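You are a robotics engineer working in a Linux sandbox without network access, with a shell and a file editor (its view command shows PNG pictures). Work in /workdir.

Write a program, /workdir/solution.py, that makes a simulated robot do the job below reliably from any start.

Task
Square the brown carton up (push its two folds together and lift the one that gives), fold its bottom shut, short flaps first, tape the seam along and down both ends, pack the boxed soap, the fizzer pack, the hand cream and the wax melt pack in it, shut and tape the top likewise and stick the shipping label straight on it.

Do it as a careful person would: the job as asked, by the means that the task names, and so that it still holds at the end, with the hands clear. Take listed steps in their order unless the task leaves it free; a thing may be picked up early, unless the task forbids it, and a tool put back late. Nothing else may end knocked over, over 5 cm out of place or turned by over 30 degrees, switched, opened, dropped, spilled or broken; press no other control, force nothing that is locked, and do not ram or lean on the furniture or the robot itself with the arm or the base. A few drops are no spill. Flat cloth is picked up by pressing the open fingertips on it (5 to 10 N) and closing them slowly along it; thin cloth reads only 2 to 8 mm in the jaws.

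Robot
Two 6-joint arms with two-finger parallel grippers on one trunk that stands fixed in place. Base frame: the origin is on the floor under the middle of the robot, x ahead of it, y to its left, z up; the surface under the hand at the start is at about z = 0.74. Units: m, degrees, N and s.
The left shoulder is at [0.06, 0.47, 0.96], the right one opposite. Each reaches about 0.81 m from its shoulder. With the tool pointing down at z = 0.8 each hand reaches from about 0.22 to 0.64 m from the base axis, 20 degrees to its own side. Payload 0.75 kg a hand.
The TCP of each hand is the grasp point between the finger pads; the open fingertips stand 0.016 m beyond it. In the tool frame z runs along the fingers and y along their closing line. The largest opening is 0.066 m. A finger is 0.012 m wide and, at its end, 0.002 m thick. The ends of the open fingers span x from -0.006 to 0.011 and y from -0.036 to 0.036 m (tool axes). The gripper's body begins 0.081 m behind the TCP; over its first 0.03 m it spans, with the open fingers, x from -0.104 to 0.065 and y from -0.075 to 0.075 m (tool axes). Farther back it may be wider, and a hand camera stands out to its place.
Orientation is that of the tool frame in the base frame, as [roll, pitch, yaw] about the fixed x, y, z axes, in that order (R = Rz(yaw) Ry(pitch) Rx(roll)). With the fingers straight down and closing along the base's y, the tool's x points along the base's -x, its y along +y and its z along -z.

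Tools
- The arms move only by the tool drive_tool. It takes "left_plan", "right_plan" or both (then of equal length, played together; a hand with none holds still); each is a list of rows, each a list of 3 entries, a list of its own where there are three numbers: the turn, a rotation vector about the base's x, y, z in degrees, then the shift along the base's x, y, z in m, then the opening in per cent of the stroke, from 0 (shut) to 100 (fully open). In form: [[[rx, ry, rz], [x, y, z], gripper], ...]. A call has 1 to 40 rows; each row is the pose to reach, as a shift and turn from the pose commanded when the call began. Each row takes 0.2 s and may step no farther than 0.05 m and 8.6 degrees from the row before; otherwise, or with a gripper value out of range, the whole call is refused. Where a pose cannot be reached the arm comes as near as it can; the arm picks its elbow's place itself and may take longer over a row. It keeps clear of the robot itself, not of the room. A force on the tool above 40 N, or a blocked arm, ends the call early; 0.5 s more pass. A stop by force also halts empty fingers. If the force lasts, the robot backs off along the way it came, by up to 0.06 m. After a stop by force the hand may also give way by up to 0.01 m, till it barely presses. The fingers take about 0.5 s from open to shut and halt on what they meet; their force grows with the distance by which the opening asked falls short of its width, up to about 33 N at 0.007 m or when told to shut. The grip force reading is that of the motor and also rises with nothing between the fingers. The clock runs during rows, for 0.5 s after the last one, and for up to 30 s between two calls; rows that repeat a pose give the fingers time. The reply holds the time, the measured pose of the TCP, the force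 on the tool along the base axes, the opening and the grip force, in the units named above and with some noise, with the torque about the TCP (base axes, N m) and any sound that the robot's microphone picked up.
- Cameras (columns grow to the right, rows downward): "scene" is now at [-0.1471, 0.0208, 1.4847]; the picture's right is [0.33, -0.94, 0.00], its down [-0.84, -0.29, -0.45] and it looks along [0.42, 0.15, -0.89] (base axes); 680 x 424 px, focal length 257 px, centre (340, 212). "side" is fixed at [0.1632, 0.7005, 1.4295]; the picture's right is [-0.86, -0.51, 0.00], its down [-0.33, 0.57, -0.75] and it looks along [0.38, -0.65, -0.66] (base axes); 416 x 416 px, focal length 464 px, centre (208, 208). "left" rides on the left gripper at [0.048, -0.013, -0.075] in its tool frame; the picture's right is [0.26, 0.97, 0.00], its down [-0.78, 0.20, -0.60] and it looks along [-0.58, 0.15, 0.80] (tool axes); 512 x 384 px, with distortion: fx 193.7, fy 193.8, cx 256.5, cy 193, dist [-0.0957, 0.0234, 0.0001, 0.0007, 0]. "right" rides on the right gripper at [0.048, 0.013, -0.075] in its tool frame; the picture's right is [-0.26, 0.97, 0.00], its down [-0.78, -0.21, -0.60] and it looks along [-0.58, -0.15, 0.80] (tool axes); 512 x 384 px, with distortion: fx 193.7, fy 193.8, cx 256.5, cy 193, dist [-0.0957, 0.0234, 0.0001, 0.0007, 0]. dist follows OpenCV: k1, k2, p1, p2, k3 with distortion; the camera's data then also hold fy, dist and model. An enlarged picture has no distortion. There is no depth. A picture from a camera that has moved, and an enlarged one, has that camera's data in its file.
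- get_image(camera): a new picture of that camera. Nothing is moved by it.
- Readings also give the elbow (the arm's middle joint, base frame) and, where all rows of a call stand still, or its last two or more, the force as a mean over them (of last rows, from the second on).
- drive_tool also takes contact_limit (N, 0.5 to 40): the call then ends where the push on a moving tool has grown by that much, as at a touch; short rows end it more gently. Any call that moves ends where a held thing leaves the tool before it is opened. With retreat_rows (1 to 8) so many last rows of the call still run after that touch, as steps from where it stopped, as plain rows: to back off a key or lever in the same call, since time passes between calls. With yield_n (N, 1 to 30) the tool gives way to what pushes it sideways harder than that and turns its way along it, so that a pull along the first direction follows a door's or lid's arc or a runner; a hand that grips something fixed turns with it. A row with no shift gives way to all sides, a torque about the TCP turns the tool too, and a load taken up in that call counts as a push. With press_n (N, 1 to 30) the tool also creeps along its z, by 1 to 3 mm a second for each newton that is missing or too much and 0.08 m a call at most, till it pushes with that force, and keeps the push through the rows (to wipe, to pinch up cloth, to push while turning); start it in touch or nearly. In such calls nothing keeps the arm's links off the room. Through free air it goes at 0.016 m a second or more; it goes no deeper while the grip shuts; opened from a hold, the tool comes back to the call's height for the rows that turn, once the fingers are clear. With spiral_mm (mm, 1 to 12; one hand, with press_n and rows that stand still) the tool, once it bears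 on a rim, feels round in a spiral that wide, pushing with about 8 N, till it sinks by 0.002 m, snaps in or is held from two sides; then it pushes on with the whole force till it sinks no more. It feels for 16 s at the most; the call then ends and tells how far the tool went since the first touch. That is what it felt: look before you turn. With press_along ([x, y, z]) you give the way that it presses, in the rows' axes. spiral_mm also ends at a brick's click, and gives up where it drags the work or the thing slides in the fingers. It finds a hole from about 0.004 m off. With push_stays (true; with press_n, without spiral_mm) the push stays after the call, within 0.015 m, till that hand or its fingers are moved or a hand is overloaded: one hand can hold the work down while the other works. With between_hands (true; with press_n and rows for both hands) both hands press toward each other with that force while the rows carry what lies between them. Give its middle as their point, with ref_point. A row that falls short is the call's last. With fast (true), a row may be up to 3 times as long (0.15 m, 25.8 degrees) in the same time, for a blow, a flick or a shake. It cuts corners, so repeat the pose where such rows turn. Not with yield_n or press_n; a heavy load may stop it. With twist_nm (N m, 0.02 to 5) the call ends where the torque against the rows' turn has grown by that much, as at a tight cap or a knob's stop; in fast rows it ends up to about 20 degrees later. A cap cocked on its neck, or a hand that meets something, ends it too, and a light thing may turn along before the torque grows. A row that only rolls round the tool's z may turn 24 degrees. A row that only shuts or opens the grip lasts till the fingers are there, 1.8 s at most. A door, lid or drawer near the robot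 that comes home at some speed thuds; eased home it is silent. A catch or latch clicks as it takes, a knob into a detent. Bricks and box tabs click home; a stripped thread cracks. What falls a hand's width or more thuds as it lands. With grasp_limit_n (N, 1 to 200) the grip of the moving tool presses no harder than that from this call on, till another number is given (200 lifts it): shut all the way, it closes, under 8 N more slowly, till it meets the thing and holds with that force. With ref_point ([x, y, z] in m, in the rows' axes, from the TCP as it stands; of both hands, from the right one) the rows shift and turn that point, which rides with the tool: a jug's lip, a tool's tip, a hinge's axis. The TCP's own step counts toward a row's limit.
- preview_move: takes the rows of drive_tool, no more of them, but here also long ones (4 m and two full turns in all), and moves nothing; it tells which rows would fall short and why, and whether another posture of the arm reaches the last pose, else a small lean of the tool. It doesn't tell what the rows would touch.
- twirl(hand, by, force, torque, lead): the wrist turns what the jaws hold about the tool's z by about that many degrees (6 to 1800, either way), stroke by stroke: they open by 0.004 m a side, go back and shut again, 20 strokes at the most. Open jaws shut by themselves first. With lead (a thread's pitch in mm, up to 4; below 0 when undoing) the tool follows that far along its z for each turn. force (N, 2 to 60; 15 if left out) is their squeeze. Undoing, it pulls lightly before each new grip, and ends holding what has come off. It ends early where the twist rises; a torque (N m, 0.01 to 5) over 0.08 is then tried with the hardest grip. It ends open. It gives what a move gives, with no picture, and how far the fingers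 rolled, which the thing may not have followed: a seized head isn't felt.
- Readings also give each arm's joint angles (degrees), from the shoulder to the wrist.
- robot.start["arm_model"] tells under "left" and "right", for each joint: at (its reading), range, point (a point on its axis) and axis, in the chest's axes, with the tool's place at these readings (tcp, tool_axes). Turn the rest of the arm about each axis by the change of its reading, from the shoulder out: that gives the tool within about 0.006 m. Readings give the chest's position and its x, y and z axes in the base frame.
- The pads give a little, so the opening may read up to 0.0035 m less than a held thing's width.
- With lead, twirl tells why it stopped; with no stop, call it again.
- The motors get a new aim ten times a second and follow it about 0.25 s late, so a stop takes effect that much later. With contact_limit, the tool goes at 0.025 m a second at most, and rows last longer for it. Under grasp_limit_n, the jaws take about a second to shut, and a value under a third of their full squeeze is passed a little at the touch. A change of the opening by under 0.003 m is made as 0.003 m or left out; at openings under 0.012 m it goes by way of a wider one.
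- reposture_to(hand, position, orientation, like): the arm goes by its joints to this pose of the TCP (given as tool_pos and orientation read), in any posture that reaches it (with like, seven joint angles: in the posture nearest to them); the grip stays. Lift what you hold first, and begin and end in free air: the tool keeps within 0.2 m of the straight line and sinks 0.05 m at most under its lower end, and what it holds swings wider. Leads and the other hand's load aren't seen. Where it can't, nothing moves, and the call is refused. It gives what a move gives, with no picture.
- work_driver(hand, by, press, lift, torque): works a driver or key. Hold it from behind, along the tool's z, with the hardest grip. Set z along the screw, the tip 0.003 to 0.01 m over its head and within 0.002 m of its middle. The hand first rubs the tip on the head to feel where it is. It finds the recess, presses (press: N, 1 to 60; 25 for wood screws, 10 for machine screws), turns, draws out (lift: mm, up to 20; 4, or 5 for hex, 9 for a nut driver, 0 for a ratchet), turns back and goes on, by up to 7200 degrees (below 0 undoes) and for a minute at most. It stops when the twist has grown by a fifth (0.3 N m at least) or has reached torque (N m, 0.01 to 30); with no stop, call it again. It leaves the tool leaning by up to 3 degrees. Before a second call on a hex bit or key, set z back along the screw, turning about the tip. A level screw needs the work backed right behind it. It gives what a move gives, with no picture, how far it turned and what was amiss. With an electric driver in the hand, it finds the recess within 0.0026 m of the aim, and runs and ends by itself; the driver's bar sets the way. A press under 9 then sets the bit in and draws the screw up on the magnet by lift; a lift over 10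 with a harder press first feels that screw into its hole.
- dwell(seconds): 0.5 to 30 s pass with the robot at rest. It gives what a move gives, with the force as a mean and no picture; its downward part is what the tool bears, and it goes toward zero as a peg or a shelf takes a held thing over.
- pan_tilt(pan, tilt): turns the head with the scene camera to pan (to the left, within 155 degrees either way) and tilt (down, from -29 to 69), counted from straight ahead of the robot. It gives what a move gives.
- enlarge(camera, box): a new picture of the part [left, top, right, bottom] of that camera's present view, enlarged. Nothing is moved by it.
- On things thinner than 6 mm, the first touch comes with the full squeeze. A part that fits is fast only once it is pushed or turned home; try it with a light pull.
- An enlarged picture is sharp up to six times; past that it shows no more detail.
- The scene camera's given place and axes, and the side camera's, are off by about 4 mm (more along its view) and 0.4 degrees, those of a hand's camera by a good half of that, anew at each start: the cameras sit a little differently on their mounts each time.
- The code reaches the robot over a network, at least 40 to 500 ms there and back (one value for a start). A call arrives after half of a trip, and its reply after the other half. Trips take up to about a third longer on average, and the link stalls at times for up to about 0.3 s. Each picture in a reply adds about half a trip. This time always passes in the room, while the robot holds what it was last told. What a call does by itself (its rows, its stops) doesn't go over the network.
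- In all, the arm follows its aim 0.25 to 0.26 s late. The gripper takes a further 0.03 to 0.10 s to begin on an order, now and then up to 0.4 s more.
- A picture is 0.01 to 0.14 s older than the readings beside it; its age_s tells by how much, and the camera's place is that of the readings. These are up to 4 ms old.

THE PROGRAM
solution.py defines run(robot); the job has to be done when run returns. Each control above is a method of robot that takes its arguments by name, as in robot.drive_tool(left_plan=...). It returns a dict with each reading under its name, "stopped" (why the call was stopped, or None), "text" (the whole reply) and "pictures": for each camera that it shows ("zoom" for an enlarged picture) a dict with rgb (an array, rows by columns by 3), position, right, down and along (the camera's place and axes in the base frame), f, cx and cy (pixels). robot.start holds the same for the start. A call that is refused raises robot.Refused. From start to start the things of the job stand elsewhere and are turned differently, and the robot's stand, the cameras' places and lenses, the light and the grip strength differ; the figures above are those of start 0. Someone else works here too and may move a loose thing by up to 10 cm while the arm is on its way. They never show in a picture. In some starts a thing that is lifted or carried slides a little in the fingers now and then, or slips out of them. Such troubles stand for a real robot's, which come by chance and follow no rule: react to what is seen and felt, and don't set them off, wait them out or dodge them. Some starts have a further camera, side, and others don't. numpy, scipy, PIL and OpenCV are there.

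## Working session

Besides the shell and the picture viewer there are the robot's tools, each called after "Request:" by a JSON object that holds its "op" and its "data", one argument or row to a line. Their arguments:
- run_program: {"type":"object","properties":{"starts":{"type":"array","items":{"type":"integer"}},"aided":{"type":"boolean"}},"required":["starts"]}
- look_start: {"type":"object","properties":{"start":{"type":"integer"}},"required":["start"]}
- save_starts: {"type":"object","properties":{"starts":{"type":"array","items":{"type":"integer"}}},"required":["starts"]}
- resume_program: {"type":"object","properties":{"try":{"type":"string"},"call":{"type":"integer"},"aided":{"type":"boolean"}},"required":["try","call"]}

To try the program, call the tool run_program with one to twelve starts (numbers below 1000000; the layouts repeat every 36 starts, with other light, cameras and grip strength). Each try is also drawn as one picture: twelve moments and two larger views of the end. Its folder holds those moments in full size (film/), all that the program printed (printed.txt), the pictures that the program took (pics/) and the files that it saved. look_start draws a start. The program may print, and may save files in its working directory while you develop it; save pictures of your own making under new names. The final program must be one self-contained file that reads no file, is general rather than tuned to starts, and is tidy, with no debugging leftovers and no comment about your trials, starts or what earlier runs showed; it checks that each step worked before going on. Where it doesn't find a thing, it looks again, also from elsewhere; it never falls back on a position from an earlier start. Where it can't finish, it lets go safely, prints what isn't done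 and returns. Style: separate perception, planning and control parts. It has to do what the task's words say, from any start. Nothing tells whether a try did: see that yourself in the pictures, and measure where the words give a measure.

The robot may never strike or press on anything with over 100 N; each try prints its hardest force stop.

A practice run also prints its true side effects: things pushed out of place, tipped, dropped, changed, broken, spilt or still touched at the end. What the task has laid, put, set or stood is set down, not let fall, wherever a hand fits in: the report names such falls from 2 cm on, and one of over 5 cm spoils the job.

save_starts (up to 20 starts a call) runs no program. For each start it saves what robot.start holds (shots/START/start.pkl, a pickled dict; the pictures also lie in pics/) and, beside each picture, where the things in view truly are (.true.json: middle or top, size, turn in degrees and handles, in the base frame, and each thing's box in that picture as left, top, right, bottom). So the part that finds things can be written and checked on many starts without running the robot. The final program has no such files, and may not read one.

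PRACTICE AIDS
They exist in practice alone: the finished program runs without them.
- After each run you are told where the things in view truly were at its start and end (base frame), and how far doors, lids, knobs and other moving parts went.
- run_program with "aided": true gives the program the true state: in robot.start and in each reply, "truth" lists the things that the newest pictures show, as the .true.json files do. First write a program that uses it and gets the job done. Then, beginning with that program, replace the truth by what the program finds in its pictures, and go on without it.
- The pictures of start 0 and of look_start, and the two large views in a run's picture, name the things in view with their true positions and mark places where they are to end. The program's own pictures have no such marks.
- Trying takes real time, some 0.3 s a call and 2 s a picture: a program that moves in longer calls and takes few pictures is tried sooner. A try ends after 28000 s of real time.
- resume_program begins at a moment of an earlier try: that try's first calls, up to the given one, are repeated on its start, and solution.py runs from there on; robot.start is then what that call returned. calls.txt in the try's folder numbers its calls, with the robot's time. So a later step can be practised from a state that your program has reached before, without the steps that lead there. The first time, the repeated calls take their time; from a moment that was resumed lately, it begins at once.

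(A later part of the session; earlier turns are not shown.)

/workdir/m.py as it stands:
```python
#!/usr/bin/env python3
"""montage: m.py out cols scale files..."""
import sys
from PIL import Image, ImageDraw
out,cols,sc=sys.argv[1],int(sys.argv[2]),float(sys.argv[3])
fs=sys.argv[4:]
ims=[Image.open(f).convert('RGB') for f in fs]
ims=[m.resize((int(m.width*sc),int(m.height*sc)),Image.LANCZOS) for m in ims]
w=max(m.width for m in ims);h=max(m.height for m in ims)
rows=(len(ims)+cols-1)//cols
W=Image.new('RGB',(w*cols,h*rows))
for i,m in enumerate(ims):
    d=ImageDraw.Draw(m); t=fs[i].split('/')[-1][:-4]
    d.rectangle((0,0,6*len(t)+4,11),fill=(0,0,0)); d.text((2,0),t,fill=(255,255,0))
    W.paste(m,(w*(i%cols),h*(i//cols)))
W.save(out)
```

View /tmp/a.png

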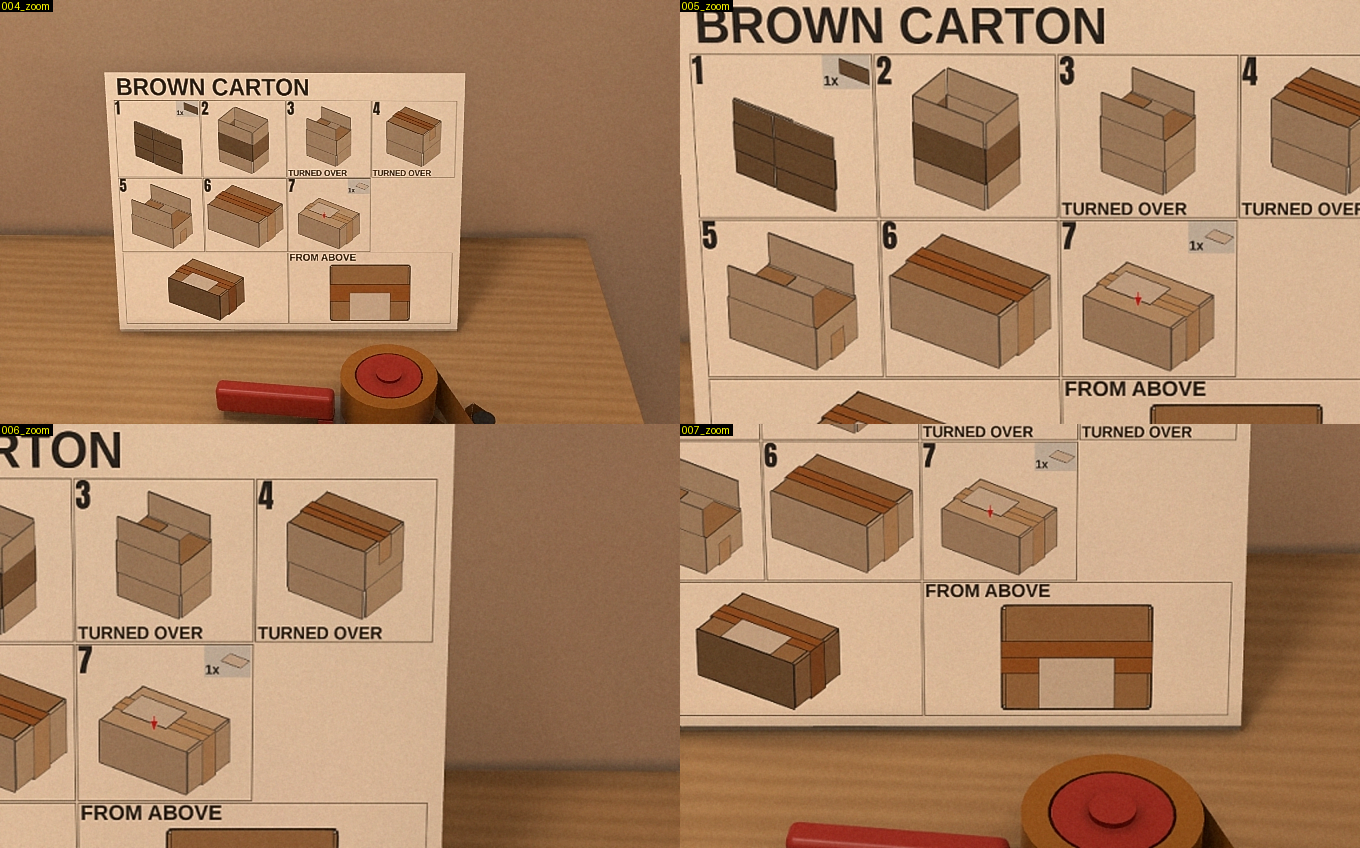

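View /tmp/b.png

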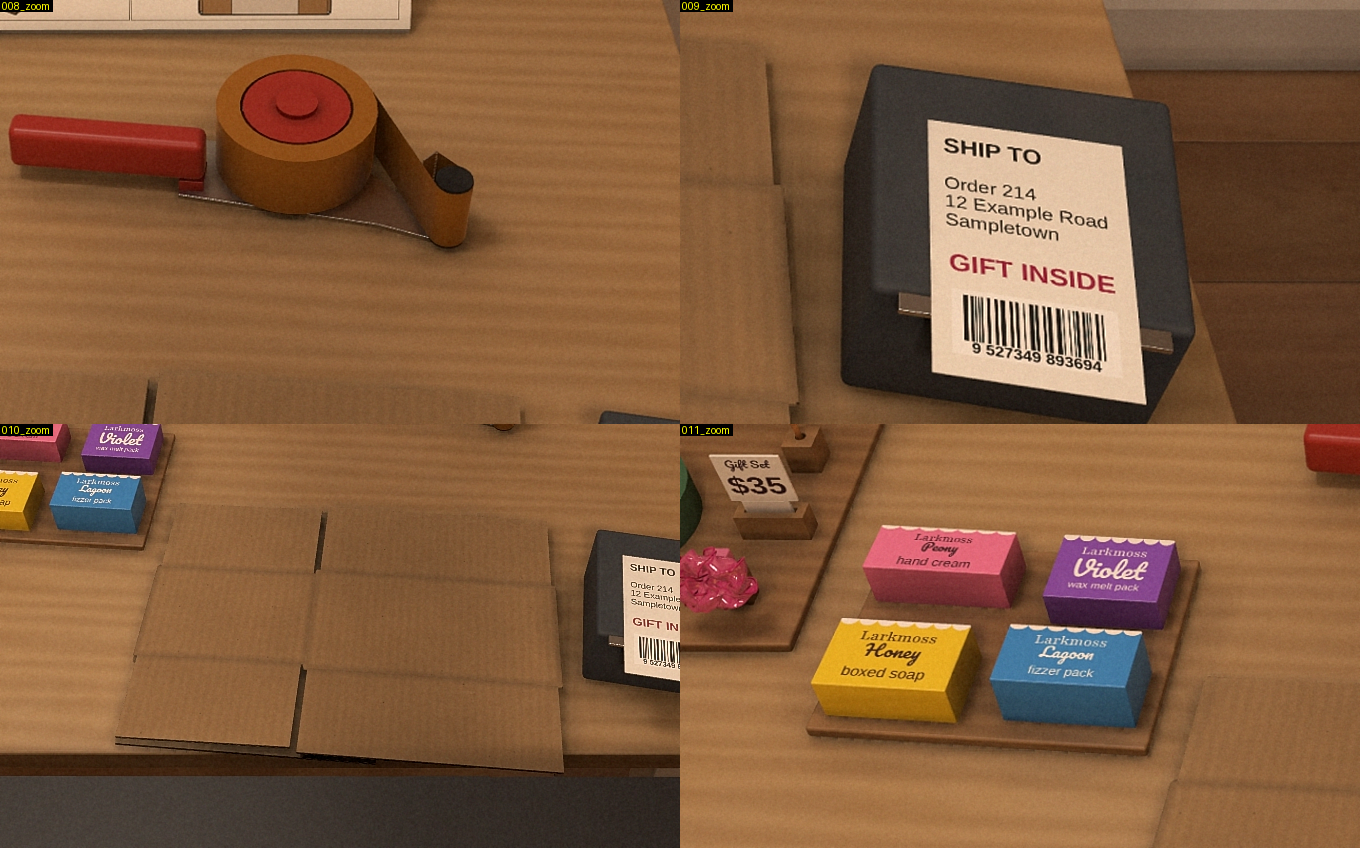

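```bash
cd /workdir; mkdir -p dev; cat > dev/lib0.py <<'EOF'
import numpy as np, json, os, sys
from scipy.spatial.transform import Rotation as Rot, Slerp
np.set_printoptions(precision=4, suppress=True, linewidth=200)
def unit(v):
    v=np.asarray(v,float); return v/np.linalg.norm(v)
def rpy(o): return Rot.from_euler('xyz',o,degrees=True).as_matrix()
def rot(axis,deg): return Rot.from_rotvec(unit(axis)*np.radians(deg)).as_matrix()
def frame(z,y):
    z=unit(z); y=np.asarray(y,float); y=unit(y-z*(y@z)); return np.column_stack([np.cross(y,z),y,z])
def frame_x(z,x):
    z=unit(z); x=np.asarray(x,float); x=unit(x-z*(x@z)); return np.column_stack([x,np.cross(z,x),z])
def rv(R): return np.degrees(Rot.from_matrix(R).as_rotvec())
class Bot:
    def __init__(s,robot,cmd=None):
        s.r=robot; s.last=robot.start
        s.cmd={h:s.pose(h) for h in('left','right')}
        s.grip={h:100. for h in s.cmd}
    def pose(s,h): return np.array(s.last[h+'_tool_pos']),rpy(s.last[h+'_orientation'])
    def move(s,left=None,right=None,step=0.04,turn=7,hold=1,**kw):
        """each: list of (p,R,grip) waypoints"""
        W={h:w for h,w in(('left',left),('right',right)) if w is not None}
        n=max(len(w) for w in W.values())
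        cur={h:(*s.cmd[h],s.grip[h]) for h in W}
        rows={h:[] for h in W}
        for i in range(n):
            nx={}
            for h,w in W.items():
                t=w[min(i,len(w)-1)]
                nx[h]=tuple(cur[h][j] if (j>=len(t) or t[j] is None) else (np.array(t[j],float) if j<2 else t[j]) for j in range(3))
            k=max([1]+[int(np.ceil(max(np.linalg.norm(nx[h][0]-cur[h][0])/step,np.linalg.norm(rv(nx[h][1]@cur[h][1].T))/turn)-1e-6)) for h in W])
            for h in W:
                d=np.radians(rv(nx[h][1]@cur[h][1].T))
                for j in range(1,k+1):
                    a=j/k
                    rows[h].append((cur[h][0]+a*(nx[h][0]-cur[h][0]),Rot.from_rotvec(a*d).as_matrix()@cur[h][1],nx[h][2]))
            cur=nx
        for h in W: rows[h]+= [rows[h][-1]]*hold
        N=len(next(iter(rows.values())))
        for a in range(0,N,40):
            args={h+'_plan':[[rv(R@s.cmd[h][1].T).tolist(),(p-s.cmd[h][0]).tolist(),float(g)] for p,R,g in rows[h][a:a+40]] for h in W}
            s.last=r=s.r.drive_tool(**args,**kw)
            for h in W:
                p,R,g=rows[h][min(a+39,N-1)]
                s.cmd[h]=(p,R); s.grip[h]=g
            if r['stopped']:
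                print('STOP',r['stopped'])
                for h in W: s.cmd[h]=s.pose(h)
                break
        return r
    def rep(s,h,tag=''):
        p,R=s.pose(h); r=s.last
        print(tag,h,'p',p,'err',np.round((p-s.cmd[h][0])*1000,1),'rerr',np.round(rv(R@s.cmd[h][1].T),1),'F',r[h+'_force'],'w',r[h+'_grip_width'],'gf',r[h+'_grip_force'],'q',r[h+'_joint angles'])
    def pic(s,c): 
        r=s.r.get_image(camera=c); s.truth=r.get('truth'); return r['pictures'][c]
    def zoom(s,c,box): 
        r=s.r.enlarge(camera=c,box=[int(b) for b in box]); s.truth=r.get('truth'); return r['pictures']['zoom']
def look_pose(h,eye,at,up=(0,0,1)):
    sg=1 if h=='left' else -1
    c=np.array([0.048,-0.013*sg,-0.075]); al=unit([-0.58,0.15*sg,0.80]); ri=unit([0.26*sg,0.97,0])
    ri=unit(ri-al*(ri@al)); C=np.column_stack([ri,np.cross(al,ri),al])
    a=unit(np.array(at)-eye); d=np.array(up,float); d=unit(d-a*(d@a))   # picture's down = up (camera hangs below)
    Wc=np.column_stack([np.cross(d,a),d,a]); R=Wc@C.T
    return np.array(eye)-R@c,R
EOF
cat > solution.py <<'EOF'
import sys,os
print(os.getcwd(), os.listdir('.'), os.path.exists('/workdir/dev/lib0.py'))
sys.path.insert(0,'/workdir/dev')
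from lib0 import *
def run(robot):
    b=Bot(robot)
    D=frame([0,0,-1],[0,1,0])
    b.move(left=[([0.37,0.6,1.1],D)],right=[([0.5,-0.15,0.98],D)])
    b.rep('right')
    G=np.array([0.62,-0.17,0.765])
    for p,z,y in [((0.54,-0.17,0.85),(0.0,0,-1),(0,1,0)),((0.58,-0.2,0.85),(-0.3,0.2,-1),(0,1,0)),((0.52,-0.2,0.80),(0.7,0,-1),(0,1,0)),((0.60,-0.32,0.80),(0,0.7,-1),(-1,0,0)),((0.66,-0.28,0.81),(0,0.2,-1),(-1,-0.8,0))]:
        R=frame(z,y)
        b.move(right=[(np.array(p)+[0,0,0.06],R),(p,R)])
        b.rep('right')
        b.pic('right')
        print([t['name'] for t in b.truth])
        b.zoom('right',[150,60,362,220])
        b.move(right=[(np.array(p)+[0,0,0.06],R)])
EOF
```

```text
(no output)
```

Request:
{"op": "run_program", "data": {
  "starts": [0],
  "aided": true
}}

```text
start 0: the program ran to its end; ended at 19 s after 21 calls; force stops 0; side effects: none; picture: runs/003_start0/film.png
truly, at the start (base frame, m): brown carton middle [0.364, 0.083, 0.742], turned -95.0 degrees; boxed soap middle [0.486, 0.356, 0.763], turned -94.0 degrees; brown carton inside top [0.319, 0.087, 0.818], turned -95.0 degrees; fizzer pack middle [0.479, 0.253, 0.767], turned -94.0 degrees; hand cream middle [0.568, 0.349, 0.764], turned -94.0 degrees; wax melt pack middle [0.559, 0.244, 0.761], turned -94.0 degrees; shipping label middle [0.32, -0.256, 0.815], turned -100.0 degrees; brown carton back wall middle [0.352, -0.066, 0.751], turned to 178.0 degrees (shut 90.0, open 0.0); brown carton back bottom flap middle [0.263, -0.059, 0.751], turned to 0.0 degrees (shut 90.0, open 0.0); brown carton back top flap middle [0.44, -0.073, 0.751], turned to 0.0 degrees (shut 90.0, open 0.0); label feeder middle [0.345, -0.26, 0.777], turned -100.0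 degrees; brown carton front bottom flap middle [0.275, 0.09, 0.742], turned to 0.0 degrees (shut 90.0, open 0.0); brown carton left wall middle [0.366, 0.118, 0.748], turned to 2.0 degrees (shut 90.0, open 0.0); brown carton front top flap middle [0.452, 0.076, 0.742], turned to 0.0 degrees (shut 90.0, open 0.0); brown carton left bottom flap middle [0.282, 0.125, 0.748], turned to 0.0 degrees (shut 90.0, open 0.0); brown carton left top flap middle [0.451, 0.112, 0.748], turned to 0.0 degrees (shut 90.0, open 0.0)
truly, at the end (base frame, m): brown carton middle [0.364, 0.083, 0.742], turned -95.0 degrees; boxed soap middle [0.486, 0.356, 0.763], turned -94.0 degrees; brown carton inside top [0.319, 0.087, 0.818], turned -95.0 degrees; fizzer pack middle [0.479, 0.253, 0.767], turned -94.0 degrees; hand cream middle [0.568, 0.349, 0.764], turned -94.0 degrees; wax melt pack middle [0.559, 0.244, 0.761], turned -94.0 degrees; shipping label middle [0.32, -0.256, 0.815], turned -100.0 degrees; red tape gun middle [0.676, -0.019, 0.769], turned -96.0 degrees; brown carton back top flap middle [0.44, -0.073, 0.751], turned to 0.0 degrees (shut 90.0, open 0.0); label feeder middle [0.345, -0.26, 0.777], turned -100.0 degrees; brown carton back wall middle [0.352, -0.066, 0.751], turned to 178.0 degrees (shut 90.0, open 0.0); brown carton front top flap middle [0.452, 0.076, 0.742], turned to 0.0 degrees (shut 90.0, open 0.0); brown carton left top flap middle [0.451, 0.112, 0.748], turned to 0.0 degrees (shut 90.0, open 0.0); pink rosette middle [0.538, 0.474, 0.786], turned -90.0 degrees; brown carton back bottom flap middle [0.263, -0.059, 0.751], turned to 0.0 degrees (shut 90.0, open 0.0); brown carton left wall middle [0.366, 0.118, 0.748], turned to 2.0 degrees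 (shut 90.0, open 0.0)
truly, parts that move: brown carton back wall turns from 90 (shut) to 0 (open) degrees: 178 at the start, 178 to 178 on the way, 178 at the end; brown carton back bottom flap turns from 90 (shut) to 0 (open) degrees: 0 at the start, 0 to 0 on the way, 0 at the end; brown carton back top flap turns from 90 (shut) to 0 (open) degrees: 0 at the start, 0 to 0 on the way, 0 at the end; brown carton front bottom flap turns from 90 (shut) to 0 (open) degrees: 0 at the start, 0 to 0 on the way, 0 at the end; brown carton left wall turns from 90 (shut) to 0 (open) degrees: 2 at the start, 2 to 2 on the way, 2 at the end; brown carton front top flap turns from 90 (shut) to 0 (open) degrees: 0 at the start, 0 to 0 on the way, 0 at the end; brown carton left bottom flap turns from 90 (shut) to 0 (open) degrees: 0 at the start, 0 to 0 on the way, 0 at the end; brown carton left top flap turns from 90 (shut) to 0 (open) degrees: 0 at the start, 0 to 0 on the way, 0 at the end
84] err [0.4 2.7 8.4] rerr [ 0.6 -0.3 -0.2] F [1.0, 1.4, 1.6] w 0.0661 gf 0.1 q [32.1, 50.5, 0.0, 48.5, 0.4, 80.4, 32.2]
['brown carton', 'boxed soap', 'brown carton inside', 'fizzer pack', 'hand cream', 'wax melt pack', 'shipping label', 'brown carton back top flap', 'red tape gun', 'label feeder', 'brown carton back wall', 'brown carton front top flap', 'brown carton left top flap', 'brown carton back bottom flap', 'brown carton left wall', 'pink rosette']
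 right p [ 0.5557 -0.1876  0.9067] err [-24.3  12.4  56.7] rerr [-5.9 -8.3  0.4] F [-5.3, -2.7, 0.6] w 0.0661 gf 0.2 q [26.8, 61.4, 0.0, 18.6, 8.5, 105.0, 29.9]
['brown carton', 'boxed soap', 'brown carton inside', 'fizzer pack', 'hand cream', 'wax melt pack', 'shipping label', 'brown carton back top flap', 'red tape gun', 'label feeder', 'brown carton back wall', 'brown carton front top flap', 'brown carton back bottom flap', 'brown carton left top flap', 'pink rosette', 'brown carton left wall']
 right p [ 0.4968 -0.1878  0.8175] err [-23.2  12.2  17.5] rerr [-4.6 -9.6 -2. ] F [1.1, 0.4, 1.9] w 0.0661 gf 0.1 q [45.2, 33.5, 0.0, 103.1, -72.9, 35.5, 105.2]
['brown carton', 'boxed soap', 'brown carton inside', 'fizzer pack', 'hand cream', 'wax melt pack', 'shipping label', 'brown carton back top flap', 'label feeder', 'brown carton back wall', 'red tape gun', 'brown carton back bottom flap', 'brown carton front top flap', 'brown carton left top flap', 'brown carton left wall', 'brown carton front bottom flap']
 right p [ 0.5208 -0.2273  0.8645] err [-79.2  92.7  64.5] rerr [  5.5  -8.7 -59.4] F [4.3, 2.4, -1.4] w 0.0661 gf 0.2 q [28.7, 21.8, 0.0, 112.1, -46.4, 3.4, 42.1]
['brown carton', 'boxed soap', 'brown carton inside', 'fizzer pack', 'hand cream', 'wax melt pack', 'shipping label', 'label feeder', 'brown carton back top flap', 'red tape gun', 'brown carton back wall', 'brown carton back bottom flap', 'brown carton front top flap', 'brown carton left top flap', 'pink rosette', 'brown carton left wall']
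 right p [ 0.5825 -0.186   0.8856] err [-77.5  94.   75.6] rerr [ 30.8 -18.7 -48.1] F [0.5, -0.2, 1.5] w 0.0661 gf 0.0 q [26.3, 30.1, 0.0, 93.5, 32.3, 12.6, -81.4]
['brown carton', 'boxed soap', 'brown carton inside', 'fizzer pack', 'hand cream', 'wax melt pack', 'shipping label', 'red tape gun', 'brown carton back top flap', 'label feeder', 'brown carton back wall', 'brown carton front top flap', 'brown carton left top flap', 'brown carton back bottom flap', 'pink rosette', 'brown carton left wall']
```

```bash
cd /workdir; head -c 900 runs/003_start0/printed.txt; python3 m.py /tmp/a.png 3 1 $(ls runs/003_start0/pics/*_right.png | tail -5) $(ls runs/003_start0/pics/*_zoom.png | head -4)
```

```text
/workdir/runs/003_start0 ['.link', 'solution.py', 'printed.txt', 'pics'] True
 right p [ 0.5004 -0.1511  0.9814] err [ 0.4 -1.1  1.4] rerr [ 0.1  0.3 -0.4] F [-8.1, -5.4, -2.6] w 0.0661 gf 0.1 q [35.8, 42.6, 0.0, 39.5, 0.3, 98.0, 36.2]
 right p [ 0.5404 -0.1673  0.8584] err [0.4 2.7 8.4] rerr [ 0.6 -0.3 -0.2] F [1.0, 1.4, 1.6] w 0.0661 gf 0.1 q [32.1, 50.5, 0.0, 48.5, 0.4, 80.4, 32.2]
['brown carton', 'boxed soap', 'brown carton inside', 'fizzer pack', 'hand cream', 'wax melt pack', 'shipping label', 'brown carton back top flap', 'red tape gun', 'label feeder', 'brown carton back wall', 'brown carton front top flap', 'brown carton left top flap', 'brown carton back bottom flap', 'brown carton left wall', 'pink rosette']
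 right p [ 0.5557 -0.1876  0.9067] err [-24.3  12.4  56.7] rerr [-5.9 -8.3  0.4] F [-5.3, -2.7, 0.6] w 0.0661 gf 0.2 q [26.8, 61.4, 0.0, 18.6, 8.5, 105.0, 29.9]
['brown c
```

View /tmp/a.png

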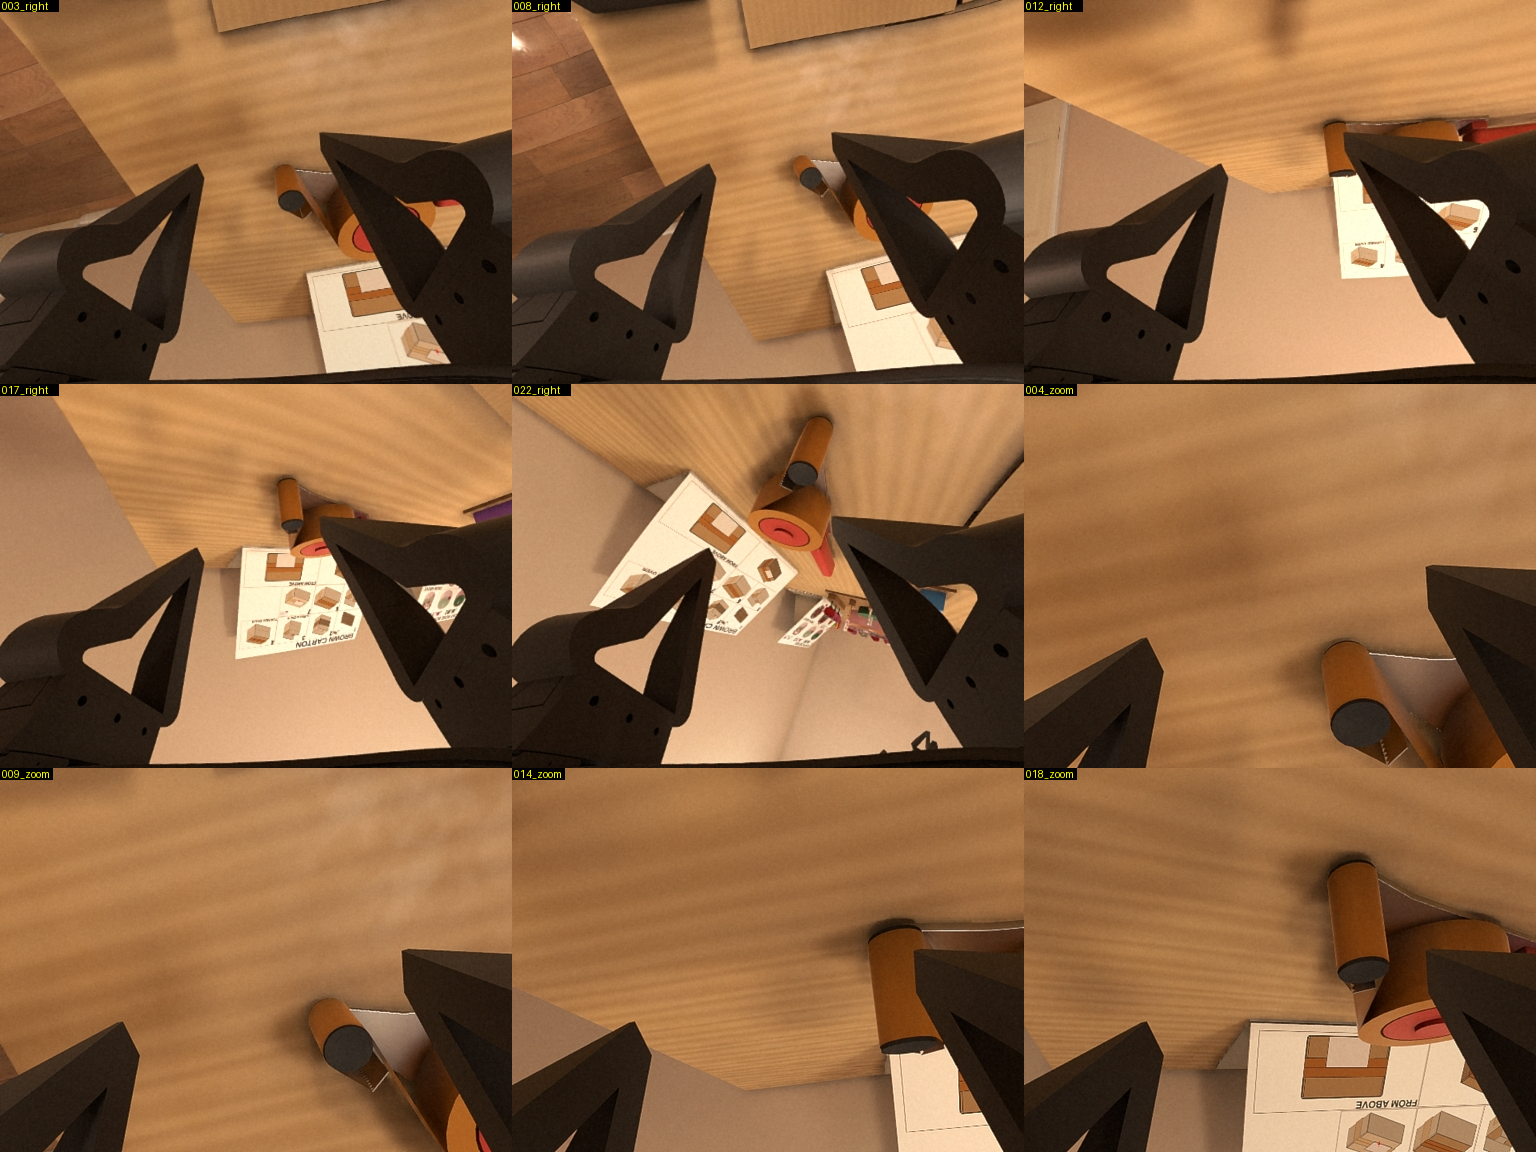

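Request:
{"op": "save_starts", "data": {
  "starts": [20,21,22]
}}

```text
shots/20: start.pkl, pics/000_scene.true.json, pics/000_right.true.json, pics/000_left.true.json, pics/000_side.true.json
shots/21: start.pkl, pics/000_scene.true.json, pics/000_right.true.json, pics/000_left.true.json, pics/000_side.true.json
shots/22: start.pkl, pics/000_scene.true.json, pics/000_right.true.json, pics/000_left.true.json, pics/000_side.true.json
```

```bash
cd /workdir; python3 -c "
import json,pickle,glob
names=set()
for i in range(23):
  d={}
  for f in glob.glob(f'shots/{i}/pics/*.true.json'):
    for t in json.load(open(f))['things']:
        t.pop('box',None); d[t['name']]=t
  names|=set(d)
  s=pickle.load(open(f'shots/{i}/start.pkl','rb'))
  def g(n): 
    t=d.get(n); return (t['centre'][:2],t['yaw']) if t else None
  print(i,g('brown carton'),'feed',g('label feeder'),'gun',g('red tape gun'),'soap',g('boxed soap'), 'side' in s['pictures'])
  if 'red tape gun' in d: gun=d['red tape gun']
print(gun)
"

```

```text
0 ([0.364, 0.083], -95.0) feed ([0.345, -0.26], -100.0) gun None soap ([0.486, 0.356], -94.0) True
1 ([0.422, 0.118], -104.0) feed ([0.349, -0.208], -94.0) gun None soap ([0.525, 0.412], -163.0) True
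2 ([0.343, 0.183], -87.0) feed None gun None soap ([0.705, 0.406], 171.0) True
3 ([0.353, 0.015], -90.0) feed None gun None soap ([0.638, 0.198], 77.0) True
4 ([0.329, 0.101], -79.0) feed None gun None soap ([0.576, 0.211], 70.0) True
5 ([0.353, 0.015], -90.0) feed None gun None soap ([0.474, 0.202], 9.0) True
6 ([0.403, 0.115], -90.0) feed ([0.409, -0.225], -90.0) gun None soap ([0.429, 0.302], -7.0) True
7 ([0.262, 0.183], -69.0) feed ([0.384, -0.163], -85.0) gun None soap ([0.562, 0.334], 104.0) True
8 ([0.403, 0.165], -90.0) feed ([0.409, -0.175], -90.0) gun None soap ([0.698, 0.306], -177.0) True
9 ([0.416, 0.23], -79.0) feed ([0.446, -0.161], -83.0) gun None soap ([0.674, 0.38], -98.0) True
10 ([0.399, 0.033], -85.0) feed ([0.42, -0.319], -77.0) gun None soap ([0.571, 0.188], 7.0) True
11 ([0.413, 0.078], -84.0) feed ([0.386, -0.272], -103.0) gun None soap ([0.683, 0.194], 121.0) True
12 None feed None gun None soap ([0.495, 0.26], -2.0) True
13 ([0.337, 0.182], -85.0) feed ([0.439, -0.164], -103.0) gun None soap ([0.487, 0.388], -15.0) True
14 ([0.353, 0.015], -90.0) feed None gun None soap ([0.613, 0.178], 73.0) True
15 None feed None gun None soap ([0.563, 0.284], -95.0) True
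16 None feed None gun None soap ([0.492, 0.245], -17.0) True
17 ([0.352, 0.137], -77.0) feed None gun None soap ([0.514, 0.347], -92.0) True
18 ([0.353, 0.065], -90.0) feed None gun None soap ([0.647, 0.138], 80.0) True
19 ([0.307, 0.012], -74.0) feed None gun None soap ([0.488, 0.3], 168.0) True
20 ([0.343, 0.041], -80.0) feed ([0.39, -0.318], -99.0) gun None soap ([0.594, 0.284], -161.0) True
21 ([0.34, 0.203], -76.0) feed ([0.381, -0.187], -90.0) gun None soap ([0.551, 0.343], -13.0) True
22 ([0.299, -0.011], -82.0) feed None gun None soap ([0.381, 0.242], -31.0) TrueTraceback (most recent call last):
  File "<string>", line 15, in <module>
    print(gun)
          ^^^
NameError: name 'gun' is not defined
```

```bash
cd /workdir; cat >> dev/lib0.py <<'EOF'
SH={'left':np.array([0.06,0.47,0.96]),'right':np.array([0.06,-0.47,0.96])}
SG={'left':-1,'right':1}
LO=np.array([-175,-104,2,-175,-105,-175.]);HI=np.array([175,70,178,175,126,175.])
def Rz(a):
    a=np.radians(a);c,s=np.cos(a),np.sin(a);return np.array([[c,-s,0],[s,c,0],[0,0,1.]])
def Ry(a):
    a=np.radians(a);c,s=np.cos(a),np.sin(a);return np.array([[c,0,s],[0,1.,0],[-s,0,c]])
def Rx(a):
    a=np.radians(a);c,s=np.cos(a),np.sin(a);return np.array([[1.,0,0],[0,c,-s],[0,s,c]])
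def fk(h,q):
    g=SG[h]; A=Rz(g*q[0])@Ry(q[1]); e=SH[h]+A@[0.06,0,0.3]; B=A@Ry(q[2]); w=e+B@[0,0,0.3]
    R=B@Rz(g*q[3])@Ry(q[4])@Rz(g*q[5]); return w+R@[0,0,0.2],R,e,w
def ik(h,p,R):
    """both wrist solutions, with margin to limits (deg)"""
    g=SG[h]; w=np.array(p)-R@[0,0,0.2]-SH[h]; q1=np.degrees(np.arctan2(w[1],w[0])); r=np.hypot(w[0],w[1]); d=np.linalg.norm(w)
    a,b=np.hypot(.06,.3),.3
    if d>a+b-1e-4: return []
    ph=np.degrees(np.arctan2(r,w[2])); al=np.degrees(np.arccos(np.clip((a*a+d*d-b*b)/(2*a*d),-1,1))); be=np.degrees(np.arccos(np.clip((b*b+d*d-a*a)/(2*b*d),-1,1)))
    q2=ph-al-11.31; q4=ph+be-q2
    M=(Rz(q1)@Ry(q2+q4)).T@R; out=[]
    for s in(1,-1):
        q6=s*np.degrees(np.arccos(np.clip(M[2,2],-1,1))); q5=np.degrees(np.arctan2(s*M[1,2],s*M[0,2])); q7=np.degrees(np.arctan2(s*M[2,1],-s*M[2,0]))
        q=np.array([g*q1,q2,q4,g*q5,q6,g*q7]); out.append((q,min((q-LO).min(),(HI-q).min())))
    return out
EOF
cat > solution.py <<'EOF'
import sys,os
sys.path.insert(0,'/workdir/dev')
from lib0 import *
def run(robot):
    b=Bot(robot)
    D=frame([0,0,-1],[0,1,0])
    b.move(left=[([0.37,0.6,1.1],D)],right=[([0.5,-0.15,0.98],D)])
    def zoomat(c,P,w):
        p=b.pic(c); d=np.array(P)-p['position']
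        u,v=p['cx']+p['f']*d@p['right']/(d@p['along']), p['cy']+p['f']*d@p['down']/(d@p['along'])
        b.zoom(c,[max(0,u-w),max(0,v-w*.75),u+w,max(0,v-w*.75)+1.5*w])
    for p,z,y,P,w in [((0.66,-0.13,0.86),(0.8,0.5,-1),(-0.5,0.8,0),(0.64,-0.15,0.77),70),((0.70,-0.16,0.86),(0.8,0.4,-1),(-0.4,0.8,0),(0.64,-0.15,0.78),70),((0.71,-0.09,0.88),(1,0.6,-.8),(-0.5,0.8,0),(0.66,-0.08,0.77),150)]:
        R=frame(z,y); print(ik('right',p,R))
        b.move(right=[(np.array(p)+[0,0,0.04],R),(p,R)])
        b.rep('right')
        zoomat('right',P,w)
        print([t for t in b.truth if 'gun' in t['name']])
    b.move(right=[([0.4,-0.4,1.1],D)])
    robot.pan_tilt(pan=0,tilt=45)
    zoomat('scene',(0.63,-0.16,0.77),20)
    zoomat('side',(0.63,-0.12,0.77),50)
    zoomat('side',(0.35,-0.26,0.79),40)
EOF
```

```text
(no output)
```

Request:
{"op": "run_program", "data": {
  "starts": [0],
  "aided": true
}}

```text
start 0: the program ran to its end; ended at 14 s after 18 calls; force stops 0; side effects: none; picture: runs/005_start0/film.png
truly, at the start (base frame, m): brown carton middle [0.364, 0.083, 0.742], turned -95.0 degrees; boxed soap middle [0.486, 0.356, 0.763], turned -94.0 degrees; brown carton inside top [0.319, 0.087, 0.818], turned -95.0 degrees; fizzer pack middle [0.479, 0.253, 0.767], turned -94.0 degrees; hand cream middle [0.568, 0.349, 0.764], turned -94.0 degrees; wax melt pack middle [0.559, 0.244, 0.761], turned -94.0 degrees; shipping label middle [0.32, -0.256, 0.815], turned -100.0 degrees; brown carton back wall middle [0.352, -0.066, 0.751], turned to 178.0 degrees (shut 90.0, open 0.0); brown carton back bottom flap middle [0.263, -0.059, 0.751], turned to 0.0 degrees (shut 90.0, open 0.0); brown carton back top flap middle [0.44, -0.073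, 0.751], turned to 0.0 degrees (shut 90.0, open 0.0); label feeder middle [0.345, -0.26, 0.777], turned -100.0 degrees; brown carton front bottom flap middle [0.275, 0.09, 0.742], turned to 0.0 degrees (shut 90.0, open 0.0); brown carton left wall middle [0.366, 0.118, 0.748], turned to 2.0 degrees (shut 90.0, open 0.0); brown carton front top flap middle [0.452, 0.076, 0.742], turned to 0.0 degrees (shut 90.0, open 0.0); brown carton left bottom flap middle [0.282, 0.125, 0.748], turned to 0.0 degrees (shut 90.0, open 0.0); brown carton left top flap middle [0.451, 0.112, 0.748], turned to 0.0 degrees (shut 90.0, open 0.0)
truly, at the end (base frame, m): brown carton middle [0.364, 0.083, 0.742], turned -95.0 degrees; boxed soap middle [0.486, 0.356, 0.763], turned -94.0 degrees; brown carton inside top [0.319, 0.087, 0.818], turned -95.0 degrees; fizzer pack middle [0.479, 0.253, 0.767], turned -94.0 degrees; hand cream middle [0.568, 0.349, 0.764], turned -94.0 degrees; wax melt pack middle [0.559, 0.244, 0.761], turned -94.0 degrees; shipping label middle [0.32, -0.256, 0.815], turned -100.0 degrees; label feeder middle [0.345, -0.26, 0.777], turned -100.0 degrees; pink rosette middle [0.538, 0.474, 0.786], turned -90.0 degrees; hat box price card middle [0.612, 0.47, 0.783], turned -90.0 degrees; green foam riser middle [0.618, 0.577, 0.777], turned -90.0 degrees; greeting card pick middle [0.678, 0.472, 0.805], turned -90.0 degrees
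truly, parts that move: brown carton back wall turns from 90 (shut) to 0 (open) degrees: 178 at the start, 178 to 178 on the way, 178 at the end; brown carton back bottom flap turns from 90 (shut) to 0 (open) degrees: 0 at the start, 0 to 0 on the way, 0 at the end; brown carton back top flap turns from 90 (shut) to 0 (open) degrees: 0 at the start, 0 to 0 on the way, 0 at the end; brown carton front bottom flap turns from 90 (shut) to 0 (open) degrees: 0 at the start, 0 to 0 on the way, 0 at the end; brown carton left wall turns from 90 (shut) to 0 (open) degrees: 2 at the start, 2 to 2 on the way, 2 at the end; brown carton front top flap turns from 90 (shut) to 0 (open) degrees: 0 at the start, 0 to 0 on the way, 0 at the end; brown carton left bottom flap turns from 90 (shut) to 0 (open) degrees: 0 at the start, 0 to 0 on the way, 0 at the end; brown carton left top flap turns from 90 (shut) to 0 (open) degrees: 0 at the start, 0 to 0 on the way, 0 at the end
[(array([28.9263, 50.4334, 58.9083,  4.5874, 27.443 , -6.3137]), np.float64(19.56659999673434)), (array([  28.9263,   50.4334,   58.9083, -175.4126,  -27.443 ,  173.6863]), np.float64(-0.41260723220406703))]
 right p [ 0.6572 -0.1322  0.8597] err [-2.8 -2.2 -0.3] rerr [0.8 0.8 0.9] F [1.1, 1.5, 1.6] w 0.0661 gf 0.1 q [28.3, 49.9, 0.0, 60.0, 8.6, 27.5, -10.3]
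[{'name': 'red tape gun', 'centre': [0.676, -0.019, 0.769], 'size': [0.307, 0.125, 0.058], 'yaw': -96.0, 'tilt': 0, 'foot_top_z': [0.74, 0.798], 'handles': [[0.669, 0.075, 0.769]]}]
[(array([25.6781, 57.1419, 45.0382,  1.0056, 36.0172, -1.4745]), np.float64(12.8581241772103)), (array([  25.6781,   57.1419,   45.0382, -178.9944,  -36.0172,  178.5255]), np.float64(-3.994414231935508))]
 right p [ 0.6976 -0.1641  0.8608] err [-2.4 -4.1  0.8] rerr [0.7 0.6 0.9] F [1.9, -0.1, 2.6] w 0.0661 gf 0.1 q [24.9, 56.2, 0.0, 46.8, 4.2, 35.5, -4.8]
[{'name': 'red tape gun', 'centre': [0.676, -0.019, 0.769], 'size': [0.307, 0.125, 0.058], 'yaw': -96.0, 'tilt': 0, 'foot_top_z': [0.74, 0.798], 'handles': [[0.669, 0.075, 0.769]]}]
[(array([30.1282, 61.9994, 38.5122,  1.6975, 23.9505, -2.6134]), np.float64(8.000634525226943)), (array([  30.1282,   61.9994,   38.5122, -178.3025,  -23.9505,  177.3866]), np.float64(-3.3024903528718994))]
 right p [ 0.7091 -0.0937  0.8805] err [-0.9 -3.7  0.5] rerr [0.7 0.7 1. ] F [2.5, 1.3, 1.7] w 0.0661 gf 0.0 q [29.4, 61.3, 0.0, 39.8, 6.7, 23.8, -7.5]
[{'name': 'red tape gun', 'centre': [0.676, -0.019, 0.769], 'size': [0.307, 0.125, 0.058], 'yaw': -96.0, 'tilt': 0, 'foot_top_z': [0.74, 0.798], 'handles': [[0.669, 0.075, 0.769]]}]
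```

```bash
cd /workdir; d=$(ls -d runs/* | tail -1); head -c 1000 $d/printed.txt; python3 m.py /tmp/a.png 3 1 $(ls $d/pics/*_zoom.png)
```

```text
[(array([28.9263, 50.4334, 58.9083,  4.5874, 27.443 , -6.3137]), np.float64(19.56659999673434)), (array([  28.9263,   50.4334,   58.9083, -175.4126,  -27.443 ,  173.6863]), np.float64(-0.41260723220406703))]
 right p [ 0.6572 -0.1322  0.8597] err [-2.8 -2.2 -0.3] rerr [0.8 0.8 0.9] F [1.1, 1.5, 1.6] w 0.0661 gf 0.1 q [28.3, 49.9, 0.0, 60.0, 8.6, 27.5, -10.3]
[{'name': 'red tape gun', 'centre': [0.676, -0.019, 0.769], 'size': [0.307, 0.125, 0.058], 'yaw': -96.0, 'tilt': 0, 'foot_top_z': [0.74, 0.798], 'handles': [[0.669, 0.075, 0.769]]}]
[(array([25.6781, 57.1419, 45.0382,  1.0056, 36.0172, -1.4745]), np.float64(12.8581241772103)), (array([  25.6781,   57.1419,   45.0382, -178.9944,  -36.0172,  178.5255]), np.float64(-3.994414231935508))]
 right p [ 0.6976 -0.1641  0.8608] err [-2.4 -4.1  0.8] rerr [0.7 0.6 0.9] F [1.9, -0.1, 2.6] w 0.0661 gf 0.1 q [24.9, 56.2, 0.0, 46.8, 4.2, 35.5, -4.8]
[{'name': 'red tape gun', 'centre': [0.676, -0.019, 0.769], 'size': [0.307, 0.125, 0.058], 'yaw': -
```

View /tmp/a.png

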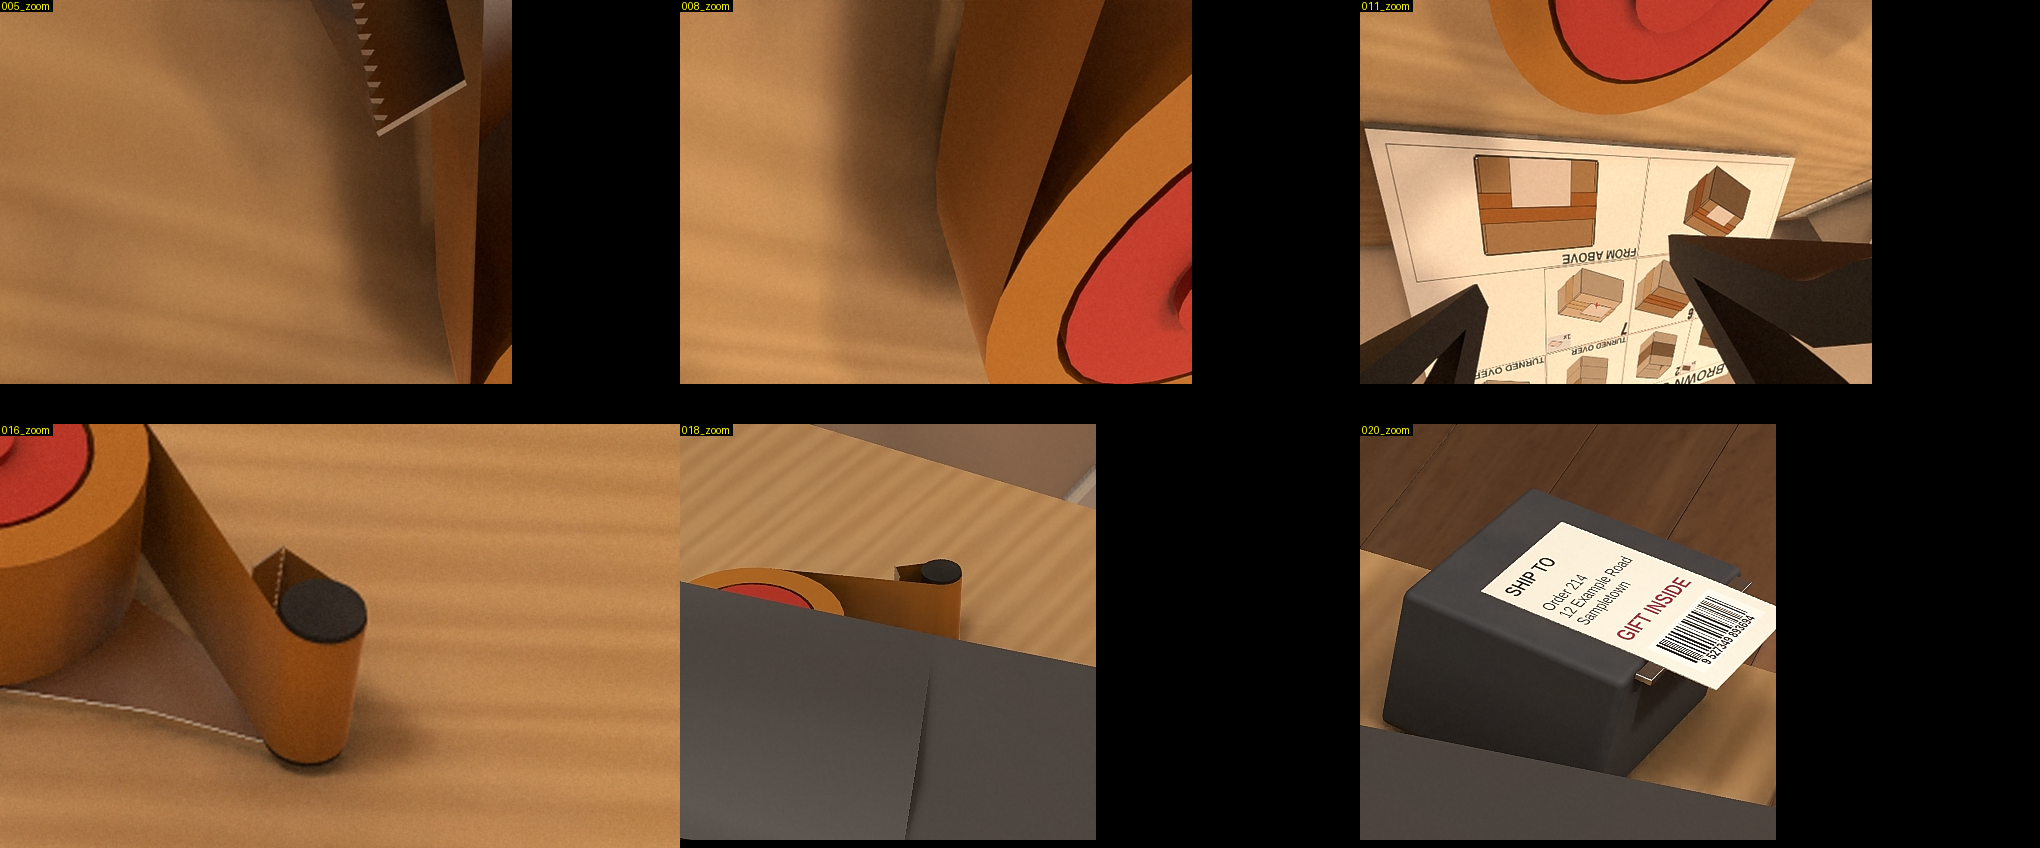

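```bash
cd /workdir; cat > dev/vis.py <<'EOF'
import numpy as np, json, cv2
from PIL import Image
def load(f):
    p=json.load(open(f[:-4]+'.json')); p={k:(np.array(v) if isinstance(v,list) else v) for k,v in p.items()}
    p['rgb']=np.array(Image.open(f).convert('RGB')); return p
def project(p,P):
    d=np.asarray(P,float)-p['position']; z=d@p['along']; x=d@p['right']/z; y=d@p['down']/z
    if 'dist' in p:
        k1,k2,p1,p2,k3=p['dist']; r=x*x+y*y; s=1+k1*r+k2*r*r+k3*r**3
        x,y=x*s+2*p1*x*y+p2*(r+2*x*x),y*s+p1*(r+2*y*y)+2*p2*x*y
    return np.stack([p['cx']+p['f']*x,p['cy']+p.get('fy',p['f'])*y],-1)
def ray(p,uv):
    uv=np.asarray(uv,float); x=(uv[...,0]-p['cx'])/p['f']; y=(uv[...,1]-p['cy'])/p.get('fy',p['f'])
    if 'dist' in p:
        q=cv2.undistortPoints(np.stack([x,y],-1).reshape(-1,1,2),np.eye(3),np.array(p['dist'],float)).reshape(uv.shape); x,y=q[...,0],q[...,1]
    return x[...,None]*p['right']+y[...,None]*p['down']+p['along']
def onplane(p,uv,z):
    d=ray(p,uv); return p['position']+d*((z-p['position'][2])/d[...,2])[...,None]
def rect(p,z,x0,x1,y0,y1,res=0.0005):
    X,Y=np.meshgrid(np.arange(x1,x0,-res),np.arange(y1,y0,-res),indexing='ij')
    uv=project(p,np.stack([X,Y,np.full_like(X,z)],-1)).astype(np.float32)
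    return cv2.remap(p['rgb'],uv[...,0]-0.5,uv[...,1]-0.5,cv2.INTER_CUBIC)
EOF
python3 - <<'EOF'
import sys; sys.path.insert(0,'/workdir/dev')
from vis import *
p=load('/workdir/runs/002_start0/pics/008_zoom.png')
c=np.array([0.676,-0.019]); a=np.radians(-96); ex=np.array([np.cos(a),np.sin(a)]); ey=np.array([-ex[1],ex[0]])
def g(n,p,uv,z):
    P=onplane(p,uv,z); d=P[:2]-c; print(n,P.round(4),'gun',round(d@ex*1000,1),round(d@ey*1000,1))
g('roll c',p,(297,106),0.794); g('roll l',p,(216,106),0.793); g('roll r',p,(378,108),0.793); g('roll far',p,(297,54),0.793); g('roll near',p,(297,161),0.793)
g('core l',p,(240,106),0.793);g('core r',p,(353,106),0.793)
g('roller',p,(455,179),0.795); g('roller l',p,(436,179),0.795);g('roller r',p,(474,179),0.795)
g('h0 far',p,(14,115),0.783); g('h0 near',p,(9,135),0.783); g('h1 far',p,(205,127),0.783); g('h1 near',p,(205,149),0.783)
g('h0 nearbot',p,(11,165),0.755); g('h1 nearbot',p,(200,178),0.755)
g('plate',p,(179,195),0.742); g('plate2',p,(430,238),0.742)
p=load('/workdir/runs/005_start0/pics/016_zoom.png')
for n,uv in [('roller',(322,186)),('l',(278,186)),('r',(367,186)),('blade tip',(284,124)),('blade root',(252,146)),('tape leaves',(150,5))]: g(n,p,uv,0.795)
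g('roller bottom',p,(305,343),0.742)
EOF
```

```text
roll c [ 0.6889 -0.052   0.794 ] gun 31.5 16.3
roll l [0.6901 0.0026 0.793 ] gun -22.9 11.8
roll r [ 0.688  -0.1066  0.793 ] gun 85.9 21.1
roll far [ 0.7451 -0.054   0.793 ] gun 27.6 72.3
roll near [ 0.6359 -0.0502  0.793 ] gun 35.2 -36.6
core l [ 0.6901 -0.0136  0.793 ] gun -6.8 13.5
core r [ 0.69   -0.0899  0.793 ] gun 69.0 21.4
roller [ 0.6168 -0.1509  0.795 ] gun 137.3 -45.1
roller l [ 0.6168 -0.1387  0.795 ] gun 125.2 -46.3
roller r [ 0.6168 -0.163   0.795 ] gun 149.4 -43.8
h0 far [0.6925 0.14   0.783 ] gun -159.8 -0.2
h0 near [0.6723 0.1415 0.783 ] gun -159.2 -20.5
h1 far [0.6801 0.01   0.783 ] gun -29.3 1.1
h1 near [0.6583 0.0099 0.783 ] gun -26.9 -20.6
h0 nearbot [0.6726 0.1428 0.755 ] gun -160.6 -20.3
h1 nearbot [0.6596 0.0135 0.755 ] gun -30.6 -19.7
plate [0.6564 0.0279 0.742 ] gun -44.6 -24.4
plate2 [ 0.6154 -0.1396  0.742 ] gun 126.2 -47.7
roller [ 0.6163 -0.15    0.795 ] gun 136.5 -45.7
l [ 0.6163 -0.1376  0.795 ] gun 124.1 -47.0
r [ 0.6163 -0.1627  0.795 ] gun 149.2 -44.3
blade tip [ 0.6421 -0.1417  0.795 ] gun 125.6 -20.9
blade root [ 0.6328 -0.1317  0.795 ] gun 116.6 -31.2
tape leaves [ 0.6941 -0.1067  0.795 ] gun 85.4 27.1
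roller bottom [ 0.6055 -0.1494  0.742 ] gun 137.1 -56.5
```

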